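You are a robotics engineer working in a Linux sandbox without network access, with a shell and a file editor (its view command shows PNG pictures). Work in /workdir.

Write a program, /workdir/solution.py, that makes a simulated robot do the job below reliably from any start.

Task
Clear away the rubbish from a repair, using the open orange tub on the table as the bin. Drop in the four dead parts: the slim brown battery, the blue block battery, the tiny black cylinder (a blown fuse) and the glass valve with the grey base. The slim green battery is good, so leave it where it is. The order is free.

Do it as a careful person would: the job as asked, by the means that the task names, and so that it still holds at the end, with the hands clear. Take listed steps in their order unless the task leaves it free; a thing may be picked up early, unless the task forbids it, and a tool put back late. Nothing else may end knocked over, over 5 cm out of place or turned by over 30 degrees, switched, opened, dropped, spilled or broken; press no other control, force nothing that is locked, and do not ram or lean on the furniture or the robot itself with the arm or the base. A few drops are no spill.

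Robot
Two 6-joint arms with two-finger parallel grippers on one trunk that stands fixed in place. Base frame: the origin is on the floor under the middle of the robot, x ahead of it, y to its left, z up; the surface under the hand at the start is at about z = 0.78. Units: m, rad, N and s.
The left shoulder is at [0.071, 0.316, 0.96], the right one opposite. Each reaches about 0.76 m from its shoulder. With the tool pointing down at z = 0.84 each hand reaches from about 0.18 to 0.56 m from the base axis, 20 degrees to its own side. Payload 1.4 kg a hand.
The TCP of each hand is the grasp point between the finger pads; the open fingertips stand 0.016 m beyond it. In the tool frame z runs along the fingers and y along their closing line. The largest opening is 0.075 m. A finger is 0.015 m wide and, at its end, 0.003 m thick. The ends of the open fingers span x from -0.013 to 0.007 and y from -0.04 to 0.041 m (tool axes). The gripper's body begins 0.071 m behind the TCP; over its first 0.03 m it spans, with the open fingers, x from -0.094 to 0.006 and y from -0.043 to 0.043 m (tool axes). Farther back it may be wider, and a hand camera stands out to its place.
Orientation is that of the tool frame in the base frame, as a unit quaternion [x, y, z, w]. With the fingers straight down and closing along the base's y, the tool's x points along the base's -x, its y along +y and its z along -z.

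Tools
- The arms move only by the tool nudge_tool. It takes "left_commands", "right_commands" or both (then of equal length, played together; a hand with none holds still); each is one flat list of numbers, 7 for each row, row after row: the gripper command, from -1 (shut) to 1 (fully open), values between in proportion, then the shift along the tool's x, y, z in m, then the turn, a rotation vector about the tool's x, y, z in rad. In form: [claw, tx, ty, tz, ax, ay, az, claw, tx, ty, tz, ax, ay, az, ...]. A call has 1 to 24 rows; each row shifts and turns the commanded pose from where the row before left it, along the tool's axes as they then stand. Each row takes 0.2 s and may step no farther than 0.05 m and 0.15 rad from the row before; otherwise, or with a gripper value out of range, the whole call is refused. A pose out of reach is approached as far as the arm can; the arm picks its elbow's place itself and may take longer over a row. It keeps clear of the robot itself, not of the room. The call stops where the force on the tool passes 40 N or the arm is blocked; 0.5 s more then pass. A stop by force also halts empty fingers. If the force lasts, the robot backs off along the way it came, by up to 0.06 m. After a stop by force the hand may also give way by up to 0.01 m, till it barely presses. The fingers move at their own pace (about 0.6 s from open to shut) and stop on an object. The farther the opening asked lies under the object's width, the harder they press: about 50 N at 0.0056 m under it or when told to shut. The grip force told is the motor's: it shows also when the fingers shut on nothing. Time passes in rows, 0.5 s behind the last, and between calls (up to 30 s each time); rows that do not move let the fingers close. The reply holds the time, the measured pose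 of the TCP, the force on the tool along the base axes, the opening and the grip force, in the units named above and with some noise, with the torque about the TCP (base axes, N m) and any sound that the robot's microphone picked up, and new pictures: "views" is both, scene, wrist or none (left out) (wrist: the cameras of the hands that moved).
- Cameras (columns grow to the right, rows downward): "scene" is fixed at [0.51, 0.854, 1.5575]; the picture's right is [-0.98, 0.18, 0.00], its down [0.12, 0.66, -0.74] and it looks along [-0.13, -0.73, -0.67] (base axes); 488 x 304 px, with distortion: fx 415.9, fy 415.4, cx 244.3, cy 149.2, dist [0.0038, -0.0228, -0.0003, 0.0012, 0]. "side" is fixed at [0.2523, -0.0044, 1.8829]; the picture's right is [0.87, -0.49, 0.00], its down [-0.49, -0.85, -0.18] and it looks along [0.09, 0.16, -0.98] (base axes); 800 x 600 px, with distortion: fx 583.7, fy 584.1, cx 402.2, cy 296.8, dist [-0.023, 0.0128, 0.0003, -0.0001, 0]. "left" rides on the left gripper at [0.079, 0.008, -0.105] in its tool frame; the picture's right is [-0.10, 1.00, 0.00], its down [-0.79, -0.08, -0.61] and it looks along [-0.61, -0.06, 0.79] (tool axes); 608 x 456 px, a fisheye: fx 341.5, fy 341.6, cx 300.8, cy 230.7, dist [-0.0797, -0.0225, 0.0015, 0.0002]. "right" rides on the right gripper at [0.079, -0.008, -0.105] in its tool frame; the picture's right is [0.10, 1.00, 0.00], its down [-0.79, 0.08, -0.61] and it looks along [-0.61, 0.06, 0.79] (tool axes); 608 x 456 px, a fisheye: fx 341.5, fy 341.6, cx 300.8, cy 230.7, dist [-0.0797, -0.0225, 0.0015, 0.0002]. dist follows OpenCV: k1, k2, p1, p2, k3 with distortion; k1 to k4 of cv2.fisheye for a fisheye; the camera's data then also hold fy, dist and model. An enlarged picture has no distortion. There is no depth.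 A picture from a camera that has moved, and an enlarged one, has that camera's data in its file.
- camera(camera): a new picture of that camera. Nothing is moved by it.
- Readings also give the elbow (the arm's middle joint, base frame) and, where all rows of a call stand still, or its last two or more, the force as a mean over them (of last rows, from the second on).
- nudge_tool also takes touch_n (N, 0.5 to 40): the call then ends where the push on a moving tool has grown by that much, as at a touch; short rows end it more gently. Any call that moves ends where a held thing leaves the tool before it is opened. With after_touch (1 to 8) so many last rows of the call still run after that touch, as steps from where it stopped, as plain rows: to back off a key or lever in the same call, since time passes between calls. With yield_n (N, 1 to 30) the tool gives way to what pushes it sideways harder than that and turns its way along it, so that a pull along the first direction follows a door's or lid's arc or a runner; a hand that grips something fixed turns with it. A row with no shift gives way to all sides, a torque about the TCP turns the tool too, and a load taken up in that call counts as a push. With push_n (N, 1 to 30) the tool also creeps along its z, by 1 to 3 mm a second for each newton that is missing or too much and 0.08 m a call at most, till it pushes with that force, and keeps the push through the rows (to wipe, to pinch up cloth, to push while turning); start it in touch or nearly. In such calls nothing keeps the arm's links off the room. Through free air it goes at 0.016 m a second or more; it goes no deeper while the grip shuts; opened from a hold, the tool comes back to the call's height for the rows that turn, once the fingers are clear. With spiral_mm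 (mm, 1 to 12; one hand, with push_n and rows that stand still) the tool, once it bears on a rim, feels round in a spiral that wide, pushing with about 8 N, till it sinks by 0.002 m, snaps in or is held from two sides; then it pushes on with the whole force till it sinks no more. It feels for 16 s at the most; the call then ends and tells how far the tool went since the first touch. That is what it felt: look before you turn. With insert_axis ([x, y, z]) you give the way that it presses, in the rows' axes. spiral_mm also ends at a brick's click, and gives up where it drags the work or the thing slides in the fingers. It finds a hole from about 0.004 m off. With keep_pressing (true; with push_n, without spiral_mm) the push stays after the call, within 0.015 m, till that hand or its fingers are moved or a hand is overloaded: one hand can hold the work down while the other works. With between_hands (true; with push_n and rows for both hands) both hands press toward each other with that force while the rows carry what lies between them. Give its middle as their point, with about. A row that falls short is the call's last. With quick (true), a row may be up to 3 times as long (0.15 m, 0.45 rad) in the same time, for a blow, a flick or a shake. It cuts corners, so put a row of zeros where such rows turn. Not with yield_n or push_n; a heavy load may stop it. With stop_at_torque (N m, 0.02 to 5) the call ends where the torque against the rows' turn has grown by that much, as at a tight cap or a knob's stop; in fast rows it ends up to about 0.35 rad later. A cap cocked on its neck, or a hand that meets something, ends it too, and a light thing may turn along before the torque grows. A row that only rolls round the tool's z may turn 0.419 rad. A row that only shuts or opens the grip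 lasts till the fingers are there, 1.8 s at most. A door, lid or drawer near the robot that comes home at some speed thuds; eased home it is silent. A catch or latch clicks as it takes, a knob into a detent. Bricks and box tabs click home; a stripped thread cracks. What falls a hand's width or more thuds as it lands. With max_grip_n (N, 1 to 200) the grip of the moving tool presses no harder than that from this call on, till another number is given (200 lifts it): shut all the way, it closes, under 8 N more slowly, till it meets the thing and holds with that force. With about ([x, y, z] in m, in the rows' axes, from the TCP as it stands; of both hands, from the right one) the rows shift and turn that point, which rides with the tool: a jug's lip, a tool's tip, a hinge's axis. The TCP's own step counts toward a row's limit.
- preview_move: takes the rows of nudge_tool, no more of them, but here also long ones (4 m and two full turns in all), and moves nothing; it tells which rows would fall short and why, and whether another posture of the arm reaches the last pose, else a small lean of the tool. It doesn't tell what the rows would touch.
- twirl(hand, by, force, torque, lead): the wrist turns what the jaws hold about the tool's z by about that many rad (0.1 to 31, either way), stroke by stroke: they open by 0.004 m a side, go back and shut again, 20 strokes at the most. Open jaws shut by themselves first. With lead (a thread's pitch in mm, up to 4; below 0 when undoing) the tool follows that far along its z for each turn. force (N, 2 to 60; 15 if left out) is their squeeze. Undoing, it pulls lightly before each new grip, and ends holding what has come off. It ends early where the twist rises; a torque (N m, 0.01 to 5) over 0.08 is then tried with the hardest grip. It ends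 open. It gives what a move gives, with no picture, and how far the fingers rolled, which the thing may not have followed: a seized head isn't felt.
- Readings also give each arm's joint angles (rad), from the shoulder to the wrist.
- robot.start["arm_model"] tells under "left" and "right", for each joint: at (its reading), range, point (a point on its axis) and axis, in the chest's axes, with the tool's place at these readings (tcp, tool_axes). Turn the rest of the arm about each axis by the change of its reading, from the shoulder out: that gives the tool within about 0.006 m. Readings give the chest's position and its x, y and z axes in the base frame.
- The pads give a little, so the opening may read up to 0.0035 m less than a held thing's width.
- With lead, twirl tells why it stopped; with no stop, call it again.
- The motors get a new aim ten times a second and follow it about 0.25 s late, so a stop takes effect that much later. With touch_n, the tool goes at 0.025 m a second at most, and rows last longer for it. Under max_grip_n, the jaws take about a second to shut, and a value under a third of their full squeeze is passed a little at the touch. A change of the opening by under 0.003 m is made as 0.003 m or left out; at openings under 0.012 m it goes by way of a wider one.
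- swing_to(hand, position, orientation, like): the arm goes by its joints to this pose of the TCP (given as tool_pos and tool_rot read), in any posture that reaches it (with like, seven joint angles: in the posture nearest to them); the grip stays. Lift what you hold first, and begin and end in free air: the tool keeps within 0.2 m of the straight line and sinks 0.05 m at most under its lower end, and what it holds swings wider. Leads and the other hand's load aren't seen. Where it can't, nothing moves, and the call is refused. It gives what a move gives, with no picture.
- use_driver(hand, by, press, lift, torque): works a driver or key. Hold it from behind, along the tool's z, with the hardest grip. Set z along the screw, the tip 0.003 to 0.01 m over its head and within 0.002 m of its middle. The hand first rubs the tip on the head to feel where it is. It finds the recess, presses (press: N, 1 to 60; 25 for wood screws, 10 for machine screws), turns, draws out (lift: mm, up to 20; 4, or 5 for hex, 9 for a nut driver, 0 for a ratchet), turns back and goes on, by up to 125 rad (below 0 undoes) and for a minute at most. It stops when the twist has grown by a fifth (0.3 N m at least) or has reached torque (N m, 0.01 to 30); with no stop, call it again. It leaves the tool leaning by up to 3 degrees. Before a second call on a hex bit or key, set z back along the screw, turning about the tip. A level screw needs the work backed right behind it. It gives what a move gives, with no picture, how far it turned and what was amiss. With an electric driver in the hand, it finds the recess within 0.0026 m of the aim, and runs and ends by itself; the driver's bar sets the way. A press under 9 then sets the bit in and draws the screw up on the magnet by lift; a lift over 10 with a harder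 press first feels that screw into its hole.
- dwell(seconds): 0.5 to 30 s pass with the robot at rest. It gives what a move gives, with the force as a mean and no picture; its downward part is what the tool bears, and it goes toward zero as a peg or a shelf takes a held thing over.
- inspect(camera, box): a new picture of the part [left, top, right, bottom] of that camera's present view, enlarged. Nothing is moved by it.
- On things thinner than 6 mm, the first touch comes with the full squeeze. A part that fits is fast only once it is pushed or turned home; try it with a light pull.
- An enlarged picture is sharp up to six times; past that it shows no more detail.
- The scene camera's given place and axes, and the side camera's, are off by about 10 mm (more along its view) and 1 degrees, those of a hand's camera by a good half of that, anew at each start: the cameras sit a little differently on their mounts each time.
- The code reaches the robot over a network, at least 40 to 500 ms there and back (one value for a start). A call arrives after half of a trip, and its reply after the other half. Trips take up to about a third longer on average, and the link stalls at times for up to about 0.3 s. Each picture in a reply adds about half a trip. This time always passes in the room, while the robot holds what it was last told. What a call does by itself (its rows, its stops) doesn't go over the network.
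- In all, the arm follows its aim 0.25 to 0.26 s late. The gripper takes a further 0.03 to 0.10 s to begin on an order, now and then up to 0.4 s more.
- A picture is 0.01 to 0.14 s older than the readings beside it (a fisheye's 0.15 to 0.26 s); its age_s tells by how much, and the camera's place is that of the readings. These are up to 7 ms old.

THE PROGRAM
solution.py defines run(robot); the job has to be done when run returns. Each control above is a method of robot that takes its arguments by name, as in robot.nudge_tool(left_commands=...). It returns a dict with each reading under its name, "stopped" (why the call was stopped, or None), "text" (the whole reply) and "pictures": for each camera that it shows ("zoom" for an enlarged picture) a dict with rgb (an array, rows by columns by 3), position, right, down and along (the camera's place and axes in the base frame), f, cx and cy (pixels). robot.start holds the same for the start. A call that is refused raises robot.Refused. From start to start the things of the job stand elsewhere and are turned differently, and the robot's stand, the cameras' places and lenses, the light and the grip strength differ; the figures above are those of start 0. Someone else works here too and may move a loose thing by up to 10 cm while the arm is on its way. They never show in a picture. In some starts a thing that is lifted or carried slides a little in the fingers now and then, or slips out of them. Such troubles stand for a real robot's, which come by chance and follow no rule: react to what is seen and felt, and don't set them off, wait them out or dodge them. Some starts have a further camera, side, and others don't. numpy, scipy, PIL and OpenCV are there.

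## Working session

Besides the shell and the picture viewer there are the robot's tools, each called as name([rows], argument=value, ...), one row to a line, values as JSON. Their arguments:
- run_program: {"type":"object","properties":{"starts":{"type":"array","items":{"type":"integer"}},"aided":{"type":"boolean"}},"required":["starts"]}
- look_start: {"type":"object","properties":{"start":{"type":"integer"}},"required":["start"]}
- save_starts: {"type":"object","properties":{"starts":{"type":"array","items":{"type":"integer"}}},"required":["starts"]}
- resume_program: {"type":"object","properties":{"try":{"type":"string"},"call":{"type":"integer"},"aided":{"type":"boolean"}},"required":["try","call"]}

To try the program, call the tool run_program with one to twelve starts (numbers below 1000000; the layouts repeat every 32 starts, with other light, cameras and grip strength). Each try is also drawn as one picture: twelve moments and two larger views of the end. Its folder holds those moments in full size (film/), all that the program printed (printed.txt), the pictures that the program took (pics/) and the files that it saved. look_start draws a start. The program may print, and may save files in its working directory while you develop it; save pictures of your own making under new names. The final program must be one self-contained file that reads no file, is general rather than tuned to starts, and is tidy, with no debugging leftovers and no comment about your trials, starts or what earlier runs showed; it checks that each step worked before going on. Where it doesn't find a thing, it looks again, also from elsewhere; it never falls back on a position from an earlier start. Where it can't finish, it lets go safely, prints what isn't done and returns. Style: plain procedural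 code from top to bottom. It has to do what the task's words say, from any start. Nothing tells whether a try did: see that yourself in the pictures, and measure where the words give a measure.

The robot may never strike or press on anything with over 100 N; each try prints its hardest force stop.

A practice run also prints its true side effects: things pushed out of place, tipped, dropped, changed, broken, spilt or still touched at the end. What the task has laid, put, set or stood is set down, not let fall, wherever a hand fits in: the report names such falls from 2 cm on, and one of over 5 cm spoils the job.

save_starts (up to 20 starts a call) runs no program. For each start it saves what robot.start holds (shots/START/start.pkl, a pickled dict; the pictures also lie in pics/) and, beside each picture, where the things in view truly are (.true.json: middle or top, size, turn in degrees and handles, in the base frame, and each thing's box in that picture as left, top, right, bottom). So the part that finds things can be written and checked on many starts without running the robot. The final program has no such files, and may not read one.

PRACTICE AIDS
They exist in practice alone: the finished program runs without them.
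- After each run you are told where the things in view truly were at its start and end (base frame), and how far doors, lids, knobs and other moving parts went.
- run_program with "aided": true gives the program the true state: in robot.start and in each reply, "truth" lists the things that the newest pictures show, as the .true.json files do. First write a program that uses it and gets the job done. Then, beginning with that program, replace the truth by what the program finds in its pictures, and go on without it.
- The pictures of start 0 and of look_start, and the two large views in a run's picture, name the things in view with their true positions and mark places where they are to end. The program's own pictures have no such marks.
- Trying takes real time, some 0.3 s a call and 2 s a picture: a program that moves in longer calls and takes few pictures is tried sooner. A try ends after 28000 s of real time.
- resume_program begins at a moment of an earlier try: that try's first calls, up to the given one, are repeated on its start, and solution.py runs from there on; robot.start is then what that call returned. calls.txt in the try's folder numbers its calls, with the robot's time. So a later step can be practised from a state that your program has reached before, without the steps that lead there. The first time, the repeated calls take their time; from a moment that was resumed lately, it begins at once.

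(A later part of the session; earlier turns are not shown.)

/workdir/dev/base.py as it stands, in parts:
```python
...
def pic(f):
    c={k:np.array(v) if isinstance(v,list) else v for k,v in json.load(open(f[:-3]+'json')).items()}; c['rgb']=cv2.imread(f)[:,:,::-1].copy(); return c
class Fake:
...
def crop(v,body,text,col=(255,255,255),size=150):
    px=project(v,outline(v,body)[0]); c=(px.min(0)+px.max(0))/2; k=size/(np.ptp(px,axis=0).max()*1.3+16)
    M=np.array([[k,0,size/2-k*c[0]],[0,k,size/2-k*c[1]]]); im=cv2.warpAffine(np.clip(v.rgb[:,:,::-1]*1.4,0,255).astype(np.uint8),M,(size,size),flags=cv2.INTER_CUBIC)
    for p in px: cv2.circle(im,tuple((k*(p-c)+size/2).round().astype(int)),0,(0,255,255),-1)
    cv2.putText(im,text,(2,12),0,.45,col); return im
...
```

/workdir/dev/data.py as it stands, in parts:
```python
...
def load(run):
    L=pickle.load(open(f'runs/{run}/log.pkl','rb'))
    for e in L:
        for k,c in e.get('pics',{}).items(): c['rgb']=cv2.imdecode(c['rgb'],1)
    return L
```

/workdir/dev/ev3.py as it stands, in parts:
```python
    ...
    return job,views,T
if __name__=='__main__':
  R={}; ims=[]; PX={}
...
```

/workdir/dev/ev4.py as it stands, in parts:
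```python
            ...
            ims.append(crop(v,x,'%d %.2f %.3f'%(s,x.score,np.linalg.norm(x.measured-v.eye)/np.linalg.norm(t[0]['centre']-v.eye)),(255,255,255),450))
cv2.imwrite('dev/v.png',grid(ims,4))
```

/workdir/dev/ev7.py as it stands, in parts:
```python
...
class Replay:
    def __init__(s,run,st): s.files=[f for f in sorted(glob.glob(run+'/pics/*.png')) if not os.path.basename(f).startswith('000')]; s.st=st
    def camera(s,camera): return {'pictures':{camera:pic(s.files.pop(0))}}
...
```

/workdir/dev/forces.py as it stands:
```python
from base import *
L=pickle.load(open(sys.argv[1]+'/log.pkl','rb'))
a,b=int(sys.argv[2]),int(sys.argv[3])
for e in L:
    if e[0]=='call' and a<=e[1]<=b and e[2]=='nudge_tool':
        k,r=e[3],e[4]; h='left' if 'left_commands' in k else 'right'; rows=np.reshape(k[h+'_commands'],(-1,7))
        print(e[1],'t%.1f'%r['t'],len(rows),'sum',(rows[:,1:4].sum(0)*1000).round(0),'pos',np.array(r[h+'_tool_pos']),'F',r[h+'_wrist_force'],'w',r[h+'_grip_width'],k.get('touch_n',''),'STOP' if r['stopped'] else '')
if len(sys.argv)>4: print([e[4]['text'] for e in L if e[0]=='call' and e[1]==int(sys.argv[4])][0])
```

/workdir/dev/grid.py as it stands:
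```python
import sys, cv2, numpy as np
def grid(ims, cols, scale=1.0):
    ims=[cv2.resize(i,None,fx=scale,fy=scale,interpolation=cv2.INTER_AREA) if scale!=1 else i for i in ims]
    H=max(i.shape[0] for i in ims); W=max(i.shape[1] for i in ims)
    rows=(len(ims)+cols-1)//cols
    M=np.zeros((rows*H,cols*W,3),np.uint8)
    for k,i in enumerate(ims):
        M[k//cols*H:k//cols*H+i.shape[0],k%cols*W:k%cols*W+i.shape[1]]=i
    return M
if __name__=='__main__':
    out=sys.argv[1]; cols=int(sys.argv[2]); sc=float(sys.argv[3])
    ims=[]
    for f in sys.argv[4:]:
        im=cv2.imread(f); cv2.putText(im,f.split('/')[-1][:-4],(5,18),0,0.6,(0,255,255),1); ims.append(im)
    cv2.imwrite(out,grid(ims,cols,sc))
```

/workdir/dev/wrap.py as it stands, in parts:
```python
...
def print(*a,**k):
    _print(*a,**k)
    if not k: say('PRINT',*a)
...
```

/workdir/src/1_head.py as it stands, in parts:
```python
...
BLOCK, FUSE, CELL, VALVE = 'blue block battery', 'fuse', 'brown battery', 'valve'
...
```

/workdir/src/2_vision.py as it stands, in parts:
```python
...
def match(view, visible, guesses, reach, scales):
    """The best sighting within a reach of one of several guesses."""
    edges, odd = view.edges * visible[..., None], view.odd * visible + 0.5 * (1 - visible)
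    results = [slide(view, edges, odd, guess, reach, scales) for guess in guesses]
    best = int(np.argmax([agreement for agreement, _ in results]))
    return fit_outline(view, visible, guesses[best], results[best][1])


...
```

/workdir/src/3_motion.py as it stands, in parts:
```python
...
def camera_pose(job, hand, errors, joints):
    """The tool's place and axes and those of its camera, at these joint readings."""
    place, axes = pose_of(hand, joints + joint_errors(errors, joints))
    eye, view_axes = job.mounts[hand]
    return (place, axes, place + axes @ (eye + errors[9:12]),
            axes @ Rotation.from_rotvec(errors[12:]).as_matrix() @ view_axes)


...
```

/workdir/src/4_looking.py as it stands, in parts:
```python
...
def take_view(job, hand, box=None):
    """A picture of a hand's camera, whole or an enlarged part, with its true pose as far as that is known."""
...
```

```bash
cd /workdir; tail -qn1 runs/010_*/trace.txt; grep -v PRINT runs/010_start7/trace.txt | cut -c1-170 | head -75
```

```text
#258 real 744 cpu 63
#277 real 703 cpu 52
#287 real 783 cpu 65
#1187 real 2565 cpu 240
#48 SURVEY {'tub': 3.71, 'tune': 4.3, 'gree': 4.11, 'blue': 1.81, 'valv': 2.39, 'fuse': 3.2, 'brow': 2.22} {} tub[-5, -1, 0] tune[-3, -2, 0] blue[-2, -3, 0] valv[-3, -1, 
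#48 GRIP blue block battery left pitch 15 cost 1.9 open 51 0s
#53  look l brow 0.78 d201 [0, 1, 1] blue 0.93 d234 [0, 1, 1] fuse 0.99 d307 [1, 1, 1] gree 0.99 d352 [0, 1, 1]
#57  settle 4 [-2, 1, -7] True
#58  look l brow 0.77 d100 [0, 0, 1] blue 0.93 d145 [0, 0, 1]
#60  look l brow 0.78 d104 [0, 0, 0] blue 0.93 d148 [0, 0, 0]
#65  creep 5 [0, -1, 0] True [0.7, -0.6, 0.8]
#66  look l brow 0.78 d86 [0, 0, 0] blue 0.94 d133 [0, 0, 0] valv 0.72 d394 [-1, 0, 0]
#67  closed 26 21.5 tub[-6, 0, 0] tune[-4, -3, 0] gree[-7, -1, -1] blue[-4, -3, -1] valv[-4, 0, -1] fuse[-5, 0, 0] brow[-4, -1, -1]
#69 DELIVER pitch 70 fall 61 tub
#72  look l 
#77  look l tub 0.96 d142 [0, -2, 0]
#82  creep 5 [-2, 0, 0] True [-7.9, 4.6, 0.7]
#84  release low 61 belief-truth [-4, -2, -1] age 0 tub [-5, 0, 0] true z 86
#87 -> delivered
#87 GRIP fuse right pitch 35 cost 1.0 open 41 1s
#97  settle 4 [0, 0, -4] True
#98  look r fuse 0.97 d236 [-1, 1, 1] brow 0.77 d269 [-1, 1, 1] tub 0.93 d313 [22, 18, 1] NEW
#101  look r fuse 0.97 d239 [0, 1, 0] brow 0.77 d270 [0, 1, 0] tub 0.93 d314 [0, 1, 0]
#105  look r fuse 0.97 d164 [0, 1, -1] brow 0.83 d214 [0, 1, -1] tub 0.97 d256 [1, 1, -1] gree 0.96 d374 [0, 1, -1]
#110  creep 5 [2, 1, 2] True [-1.2, -1.2, 1.6]
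#111  look r fuse 0.96 d141 [0, 1, -1] brow 0.79 d210 [0, 1, -1] tub 0.99 d245 [0, 0, -1]
#112  closed 15 19.0 tub[-5, 0, 0] tune[-3, -3, 0] gree[-5, -1, -1] valv[-3, -1, -1] fuse[-5, 1, 0] brow[-3, -1, -1]
#114 DELIVER pitch 60 fall 47 tub
#117  look r tub 0.91 d219 [1, -1, 0] gree 0.97 d375 [2, -1, 0]
#120  look r tub 0.85 d150 [1, -1, 0] gree 0.97 d322 [1, 0, 0]
#128  creep 8 [-1, -1, -4] True [-7.7, -1.7, 0.8]
#130  release low 42 belief-truth [-4, -1, -1] age 0 tub [-3, -2, 0] true z 59
#133 -> delivered
#133 GRIP brown battery right pitch 55 cost 1.3 open 39 1s
#138  look r brow 0.79 d231 [0, 0, 0] tub 0.88 d382 [0, 0, 0]
#141  look r brow 0.85 d158 [0, 0, 0] gree 0.94 d391 [0, 0, 0]
#147  creep 6 [1, 1, 1] True [-4.0, -2.9, 1.6]
#148  look r brow 0.95 d140 [0, 0, 0] gree 0.93 d373 [0, 0, 0]
#149  closed 13 14.9 tub[-3, -3, 0] tune[-2, -4, 0] gree[-3, -3, -1] valv[-3, -3, -1] brow[-3, -1, -1]
#151 DELIVER pitch 60 fall 36 tub
#154  look r tub 0.86 d224 [0, 0, 0] gree 0.97 d380 [0, 0, 0]
#159  look r tub 0.89 d157 [0, 0, 0] gree 0.97 d328 [0, 0, 0]
#170  creep 11 [1, 0, 1] True [-5.3, -0.9, 1.3]
#172  release low 36 belief-truth [-2, -3, -1] age 0 tub [-2, -3, 0] true z 63
#175 -> delivered
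#175 GRIP valve right pitch 55 cost 2.0 open 55 1s
#180  look r valv 0.55 d245 [1, 0, 0]
#183  look r valv 0.66 d161 [0, 0, 0] tub 0.95 d354 [0, 0, 0]
#190  creep 7 [0, 0, 0] True [-3.8, -0.1, 1.2]
#191  look r valv 0.69 d137 [-6, 0, 0] NEW tub 0.96 d331 [0, 0, 0]
#192 GRIP valve right pitch 55 cost 2.0 open 55 1s
#195  look r valv 0.59 d252 [3, 1, 0]
#199  look r valv 0.52 d244 [2, 1, 0]
#201  look r valv 0.66 d162 [-1, 0, 0] tub 0.95 d356 [0, 0, 0]
#208  creep 7 [0, 0, 0] True [-3.8, -0.7, 1.2]
#209  look r valv 0.69 d136 [-6, -1, 0] NEW tub 0.96 d331 [-1, 0, 0]
#210 GRIP valve right pitch 55 cost 2.0 open 55 1s
#213  look r valv 0.52 d257 [3, 0, 0]
#217  look r valv 0.61 d242 [2, 0, 0]
#219  look r valv 0.63 d163 [0, 0, 0] tub 0.95 d354 [0, 0, 0]
#226  creep 7 [0, 0, 0] True [-3.7, -0.4, 1.7]
#227  look r valv 0.67 d139 [-1, 0, 0] tub 0.97 d331 [0, 0, 0]
#228  closed 28 11.8 tub[-3, -3, 0] tune[-1, -4, 0] gree[-2, -3, -1] valv[-5, -3, -1]
#230 DELIVER pitch 55 fall 14 tub
#234  look r tub 0.89 d258 [0, 0, 0]
#237  look r gree 0.98 d348 [0, 0, 0]
#238 -> unseen
#249  creep 7 [0, 0, 1] True [-4.4, -0.5, 0.5]
#250  release low 0 belief-truth [-5, -4, 1] age 0 tub [-3, -3, 0] true z 42
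#299 SURVEY {'tub': 4.03, 'tune': 4.52, 'gree': 4.12, 'blue': 0.0, 'valv': 1.87, 'fuse': 0.27, 'brow': 0.4} {} tub[-4, -3, 0] tune[-2, -3, 0] gree[-4, -3, -1] valv[-3, -3
#299 GRIP valve right pitch 55 cost 2.0 open 55 1s
#304  look r valv 0.51 d243 [1, -1, 0] tub 0.92 d371 [0, -1, 0]
#306  look r valv 0.60 d169 [-1, 0, 0] tub 0.97 d319 [0, -1, 0]
#313  creep 7 [1, 1, 0] True [-3.5, -0.4, 1.9]
#314  look r valv 0.67 d137 [0, 0, 0] tub 0.98 d297 [0, 0, 0]
#315  closed 28 10.8 tub[-4, -5, 0] tune[-2, -3, 0] gree[-4, -4, -1] valv[-3, -5, -1]
#317 DELIVER pitch 55 fall 14 tub
#321  look r tub 0.90 d260 [-1, 0, 0]
#323  look r gree 0.98 d352 [1, 0, 0]
```

```bash
cd /workdir && for s in 2 14 21; do echo == $s; grep -E "creep|release|GRIP|DELIV|STOP|SOUND|settle|SURVEY" runs/010_start$s/trace.txt | cut -c1-130; done
```

```text
== 2
#48 SURVEY {'tub': 5.33, 'tune': 4.1, 'gree': 4.06, 'blue': 4.26, 'valv': 2.64, 'fuse': 3.39, 'brow': 1.41} {} tub[6, -11, 0] tune
#48 GRIP blue block battery right pitch 10 cost 1.1 open 51 5s
#62  creep 4 [-2, -1, 1] True [-3.4, -1.9, 0.4]
#66 DELIVER pitch 30 fall 23 tub
#85  creep 11 [1, 0, 0] True [0.8, -0.1, 1.9]
#87  release low 23 belief-truth [7, -11, 0] age 0 tub [6, -10, 0] true z 40
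#90 GRIP fuse right pitch 40 cost 1.1 open 41 6s
#103  creep 5 [0, 0, -1] True [-3.2, -1.6, 0.7]
#107 DELIVER pitch 45 fall 34 tub
#123  creep 9 [-1, 0, 0] True [-12.5, -5.2, 0.1]
#125  release low 33 belief-truth [9, -11, -1] age 0 tub [7, -10, 0] true z 48
#128 GRIP brown battery left pitch 45 cost 1.1 open 39 4s
#146  creep 6 [-1, 1, -2] True [-4.9, 1.3, 0.5]
#150 DELIVER pitch 35 fall 33 tub
#167  creep 10 [0, 0, 1] True [0.1, -0.3, 1.8]
#169  release low 33 belief-truth [8, -8, 2] age 0 tub [8, -10, 0] true z 57
#172 GRIP valve right pitch 35 cost 1.6 open 55 3s
#193  creep 7 [-2, -1, -3] True [-3.5, -1.4, 0.5]
#197 DELIVER pitch 35 fall 18 tub
#204  settle 4 [-1, -1, -5] True
#225  creep 17 [3, 1, 2] True [-3.0, -1.5, 1.7]
#227  release low 20 belief-truth [7, -10, 2] age 0 tub [9, -11, 0] true z 62
#277 SURVEY {'tub': 5.27, 'tune': 4.33, 'gree': 4.08, 'blue': 0.0, 'valv': 0.33, 'fuse': 0.0, 'brow': 0.0} {} tub[7, -12, 0] tune[
== 14
#48 SURVEY {'tub': 3.97, 'tune': 3.88, 'gree': 4.11, 'blue': 3.06, 'valv': 1.2, 'fuse': 3.35, 'brow': 3.34} {} tub[-20, -9, 0] tun
#48 GRIP blue block battery right pitch 10 cost 1.7 open 51 2s
#59  creep 3 [0, 1, 0] True [0.7, -0.3, 3.1]
#63 DELIVER pitch 20 fall 13 tub
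#82  creep 12 [-2, 0, -1] True [-4.1, -0.4, 0.6]
#84  release low 11 belief-truth [-18, -10, -1] age 0 tub [-19, -11, 0] true z 32
#87 GRIP fuse right pitch 25 cost 1.2 open 41 8s
#102  creep 5 [0, 0, 0] True [0.8, 0.0, 1.8]
#106 DELIVER pitch 0 fall 28 tub
#123  creep 10 [-1, 0, 1] True [0.4, 0.0, 0.9]
#125  release low 28 belief-truth [-17, -10, -3] age 0 tub [-19, -9, 0] true z 46
#128 GRIP brown battery right pitch 5 cost 0.7 open 39 9s
#145  creep 6 [0, 0, -1] True [0.2, -0.1, 0.4]
#149 DELIVER pitch 5 fall 11 tub
#168  creep 13 [1, 0, 0] True [-0.1, -0.5, 1.2]
#170  release low 10 belief-truth [-18, -11, -3] age 0 tub [-20, -10, 0] true z 38
#173 GRIP valve right pitch 0 cost 1.5 open 55 4s
#188  creep 6 [0, 0, 0] True [0.5, 1.8, 0.9]
#192 DELIVER pitch 0 fall 44 tub
#206  creep 9 [-1, 0, 7] False [-1.7, -0.1, 10.3]
#208  release low 51 belief-truth [-22, -13, -2] age 0 tub [-21, -11, 0] true z 96
#258 SURVEY {'tub': 3.96, 'tune': 3.96, 'gree': 4.07, 'blue': 0.0, 'valv': 0.0, 'fuse': 0.0, 'brow': 0.41} {} tub[-20, -10, 0] tun
== 21
#48 SURVEY {'tub': 4.0, 'tune': 3.09, 'gree': 3.39, 'blue': 2.77, 'valv': 1.26, 'fuse': 4.01, 'brow': 2.1} {} tub[-6, -14, 0] tune
#48 GRIP blue block battery left pitch 25 cost 3.5 open 39 7s
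#60  creep 3 [-1, 0, 1] True [0.5, 0.7, 1.1]
#64 DELIVER pitch 20 fall 8 tub
#85  creep 13 [0, 0, 0] True [0.3, 0.9, 1.0]
#87  release low 8 belief-truth [-4, -13, 0] age 0 tub [-5, -13, 0] true z 22
#90 GRIP fuse left pitch 20 cost 0.8 open 41 10s
#102  creep 4 [-2, 1, 0] True [-2.0, 1.8, 1.0]
#106 DELIVER pitch 20 fall 35 tub
#122  creep 9 [-1, 0, -1] True [2.3, -1.3, 0.7]
#124  release low 33 belief-truth [-6, -13, 1] age 0 tub [-4, -14, 0] true z 45
#127 GRIP brown battery left pitch 25 cost 0.8 open 39 8s
#140  creep 6 [1, 0, 0] True [-0.4, -0.7, 2.8]
#144 DELIVER pitch 15 fall 8 tub
#166  creep 13 [3, -1, 22] False [4.0, -0.4, 8.3]
#170 DELIVER pitch 15 fall 9 tub
#190  creep 13 [-1, 0, 0] True [-0.2, -0.1, 0.9]
#192  release low 8 belief-truth [-6, -11, 1] age 0 tub [-5, -12, 0] true z 33
#195 GRIP valve left pitch 35 cost 1.6 open 55 5s
#213  creep 7 [1, 0, 1] True [-5.8, 3.9, -0.3]
#217 DELIVER pitch 35 fall 32 tub
#235  creep 10 [1, -1, 1] True [0.5, -0.5, 0.4]
#237  release low 32 belief-truth [-5, -13, 0] age 0 tub [-6, -12, 0] true z 76
#287 SURVEY {'tub': 4.07, 'tune': 3.17, 'gree': 3.41, 'blue': 0.0, 'valv': 0.0, 'fuse': 0.0, 'brow': 0.0} {} tub[-8, -13, 0] tune[
```

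```bash
cd /workdir && cat > dev/tl.py <<'EOF'
from base import *
# timeline of true places: tl.py run name
L=pickle.load(open(sys.argv[1]+'/log.pkl','rb')); last=None
for e in L:
    if e[0]=='call':
        for t in e[4].get('truth') or []:
            if sys.argv[2] in t['name']:
                c=np.array(t['centre'])
                if last is None or np.linalg.norm(c-last[1])>0.002: print('call',e[1],'t',e[4].get('t'),c,t.get('yaw'),t.get('tilt'),'prev seen',last and last[0])
                last=(e[1],c)
EOF
python3 dev/tl.py runs/010_start7 tub; python3 dev/forces.py runs/010_start7 76 97; ls runs/010_start7/pics | grep png | sed -n 36,75p | tr '\n' ' '
```

```text
call 1 t 1.4 [ 0.701 -0.081  0.815] -116.0 0 prev seen None
call 85 t 122.2 [ 0.726 -0.065  0.815] -125.0 0 prev seen 84
76 t113.2 2 sum [-6. -0. -1.] pos [ 0.702 -0.054  0.903] F [-8.1, 5.0, -1.1] w 0.0255  
78 t114.5 2 sum [ 7. -0.  2.] pos [ 0.703 -0.054  0.904] F [-3.3, 2.4, 0.1] w 0.0255  
79 t115.5 2 sum [ 7. -1.  2.] pos [ 0.703 -0.055  0.898] F [0.4, 0.3, 0.5] w 0.0255  
80 t116.5 2 sum [ 7. -0.  2.] pos [ 0.703 -0.055  0.894] F [0.2, -0.2, 1.5] w 0.0255  
81 t117.5 2 sum [ 7. -0.  2.] pos [ 0.702 -0.054  0.883] F [-13.5, 7.2, 1.9] w 0.0255  
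82 t118.5 2 sum [ 6. -0.  3.] pos [ 0.701 -0.054  0.872] F [-7.9, 4.6, 0.7] w 0.0255  
83 t119.9 4 sum [0. 0. 0.] pos [ 0.701 -0.054  0.872] F [-7.2, 4.9, 1.6] w 0.0255  
85 t122.2 7 sum [0. 0. 0.] pos [ 0.703 -0.055  0.875] F [-7.2, 4.0, 0.5] w 0.0335  
86 t123.8 5 sum [-29.   2. -10.] pos [ 0.702 -0.054  0.884] F [-1.0, 0.5, -3.0] w 0.0335  
87 t126.0 8 sum [-60.   1. -85.] pos [ 0.651 -0.026  0.979] F [5.5, -3.1, 1.1] w 0.0335  
88 t130.7 13 sum [ 212.   -8. -290.] pos [0.329 0.151 1.038] F [3.6, -1.4, 2.0] w 0.0335  
89 t133.9 13 sum [ 28. 461.  -9.] pos [0.22  0.557 1.037] F [-0.5, -2.2, -2.2] w 0.0335  
90 t134.9 2 sum [-2. -4.  3.] pos [0.223 0.559 1.035] F [-2.5, -1.6, -2.5] w 0.0335  
91 t135.9 2 sum [ 0.  2. -1.] pos [ 0.228 -0.555  1.036] F [0.5, -0.9, -0.1] w 0.041  
92 t139.1 13 sum [ 27. 447.  -9.] pos [ 0.331 -0.161  1.035] F [-2.5, -1.7, -1.2] w 0.041  
93 t141.5 9 sum [-177.    4.  212.] pos [ 0.556 -0.037  0.929] F [-6.9, -3.9, -1.3] w 0.041  
94 t142.5 2 sum [ 3. -1.  5.] pos [ 0.558 -0.035  0.929] F [0.2, -0.9, 2.1] w 0.041  
95 t143.5 2 sum [ 5. -0.  3.] pos [ 0.557 -0.036  0.92 ] F [-0.9, -0.8, -0.4] w 0.041  
96 t144.5 2 sum [-2. -0. -3.] pos [ 0.555 -0.035  0.92 ] F [7.3, 3.0, 2.2] w 0.041  
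97 t145.5 2 sum [-2. -2. -3.] pos [ 0.556 -0.037  0.919] F [2.8, 1.6, 1.5] w 0.041  
054_zoom.png 063_left.png 069_left.png 071_left.png 078_left.png 086_left.png 092_left.png 1001_right.png 1002_zoom.png 1003_zoom.png 1004_zoom.png 1006_right.png 1007_zoom.png 1008_zoom.png 1009_zoom.png 100_left.png 1011_right.png 1012_zoom.png 1013_zoom.png 1014_zoom.png 1016_right.png 1017_zoom.png 1018_zoom.png 1019_zoom.png 1030_right.png 1035_right.png 1043_right.png 1049_right.png 1052_right.png 1056_right.png 1065_right.png 1073_right.png 1077_right.png 1093_right.png 1100_left.png 1101_zoom.png 1102_zoom.png 1103_zoom.png 1105_left.png 1106_zoom.png 
```

```bash
cd /workdir && cat > dev/pv.py <<'EOF'
from base import *
# pv.py run cols scale call...: pictures taken at these call numbers
def picfile(run,call):
    L=[l.split() for l in open(run+'/calls.txt')]; k=sum(1 for l in L if l[-1] in('camera','inspect') and int(l[0])<=call)
    fs=sorted([f for f in glob.glob(run+'/pics/*.png') if not os.path.basename(f).startswith('000_')],key=lambda f:int(os.path.basename(f).split('_')[0]))
    return fs[k-1]
if __name__=='__main__':
    ims=[]
    for c in sys.argv[4:]:
        im=np.clip(cv2.imread(picfile(sys.argv[1],int(c)))*1.3,0,255).astype(np.uint8); im=cv2.resize(im,None,fx=float(sys.argv[3]),fy=float(sys.argv[3])); cv2.putText(im,c,(5,20),0,.6,(255,255,255)); ims.append(im)
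    cv2.imwrite('dev/v.png',grid(ims,int(sys.argv[2])))
EOF
python3 dev/pv.py runs/010_start7 3 0.8 72 77 84 191 234 237
```

```text
(no output)
```

View /workdir/dev/v.png

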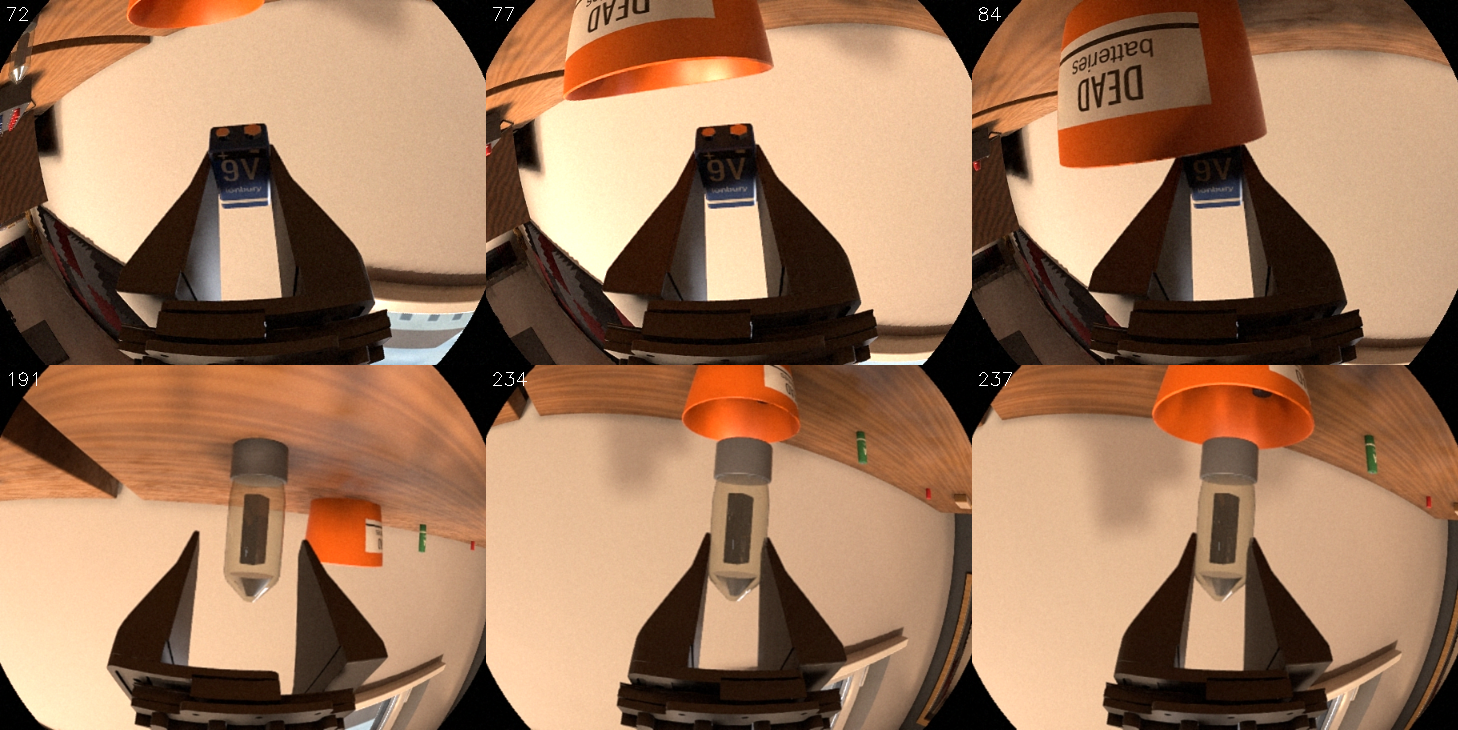

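```bash
cd /workdir && cat > dev/bias.py <<'EOF'
from base import *
import collections
R=collections.defaultdict(list)
for run in sys.argv[1:]:
    L=pickle.load(open(run+'/log.pkl','rb')); job=SimpleNamespace(**[e for e in L if e[0]=='survey'][-1][2])
    for s in job.sightings:
        _,_,eye,ax=camera_pose(job,s.hand,job.errors[s.hand],s.joints); ex=(s.thing.centre-eye)@ax; d=np.linalg.norm(ex); o=np.linalg.norm(s.offset)
        R[s.name,'survey' if hasattr(s,'station') else 'near' if d<0.2 else 'mid'].append((o/d-1,np.linalg.norm(np.cross(ex,s.offset/o))*1000,s.score))
for k in sorted(R):
    a=np.array(R[k]); print('%-20s %-7s n %3d range %+.3f sd %.3f across med %.1f p90 %.1f score med %.2f min %.2f'%(*k,len(a),np.median(a[:,0]),a[:,0].std(),np.median(a[:,1]),np.percentile(a[:,1],90),np.median(a[:,2]),a[:,2].min()))
EOF
python3 dev/bias.py runs/010_start* runs/008_start0
cat > dev/relook.py <<'EOF'
from base import *
from pv import picfile
def looks(run):
    L=pickle.load(open(run+'/log.pkl','rb')); calls={e[1]:e for e in L if e[0]=='call'}
    for e in L:
        if e[0]=='prelook':
            job=SimpleNamespace(**e[2]); job.readings=e[3]; job.robot=Fake(); job.truth=e[4]; job.call=e[1]+1
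            if job.call not in calls: continue
            job.hand=calls[job.call][3]['camera']; job.file=picfile(run,job.call); yield job
def view_of(job):
    job.robot.p=pic(job.file); return take_view(job,job.hand)
EOF
python3 - <<'EOF'
import sys; sys.path.insert(0,'dev')
from relook import *
ims=[]
for run in ['runs/010_start7','runs/010_start2','runs/010_start14','runs/010_start21','runs/008_start0']:
    n=0
    for job in looks(run):
        if VALVE in job.things and job.things[VALVE].centre is not None and not job.load and len(job.things)<=4 and n<3:
            v=view_of(job); th=job.things[VALVE]; s=match(v,np.float32(v.clear),[th],0.015,(0.92,0.96,1,1.04,1.08)); n+=1
            ims.append(crop(v,s.body,'%s %d %.2f'%(run[-2:],job.call,s.score),size=290))
cv2.imwrite('dev/v.png',grid(ims,5))
EOF
```

```text
blue block battery   mid     n   6 range -0.019 sd 0.010 across med 0.8 p90 1.2 score med 0.91 min 0.88
blue block battery   near    n  13 range -0.007 sd 0.010 across med 0.5 p90 0.8 score med 0.93 min 0.86
blue block battery   survey  n  33 range +0.007 sd 0.025 across med 1.6 p90 2.7 score med 0.90 min 0.47
brown battery        mid     n  30 range -0.014 sd 0.027 across med 1.0 p90 1.5 score med 0.78 min 0.64
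brown battery        near    n  13 range -0.020 sd 0.009 across med 0.6 p90 0.8 score med 0.81 min 0.77
brown battery        survey  n  35 range +0.008 sd 0.057 across med 1.2 p90 3.5 score med 0.72 min 0.47
fuse                 mid     n  15 range -0.006 sd 0.011 across med 0.8 p90 1.3 score med 0.98 min 0.94
fuse                 near    n  19 range -0.011 sd 0.012 across med 0.5 p90 1.0 score med 0.99 min 0.93
fuse                 survey  n  33 range -0.006 sd 0.023 across med 1.0 p90 2.6 score med 0.98 min 0.77
green battery        mid     n  58 range +0.003 sd 0.010 across med 1.2 p90 2.3 score med 0.98 min 0.60
green battery        near    n   2 range +0.002 sd 0.001 across med 1.1 p90 1.2 score med 0.90 min 0.88
green battery        survey  n 109 range -0.004 sd 0.017 across med 1.6 p90 2.8 score med 0.99 min 0.93
tub                  mid     n 113 range -0.002 sd 0.017 across med 1.4 p90 2.8 score med 0.96 min 0.86
tub                  near    n  11 range +0.009 sd 0.011 across med 0.8 p90 1.3 score med 0.94 min 0.84
tub                  survey  n 137 range +0.004 sd 0.029 across med 1.6 p90 4.0 score med 0.94 min 0.55
tuner                mid     n   6 range +0.019 sd 0.004 across med 0.6 p90 1.0 score med 0.94 min 0.91
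tuner                survey  n 131 range +0.000 sd 0.019 across med 1.3 p90 4.2 score med 0.96 min 0.58
valve                mid     n  47 range -0.003 sd 0.024 across med 1.5 p90 3.8 score med 0.63 min 0.50
valve                near    n  45 range -0.024 sd 0.031 across med 0.8 p90 2.0 score med 0.64 min 0.54
valve                survey  n  72 range +0.025 sd 0.049 across med 1.8 p90 4.0 score med 0.76 min 0.58
```

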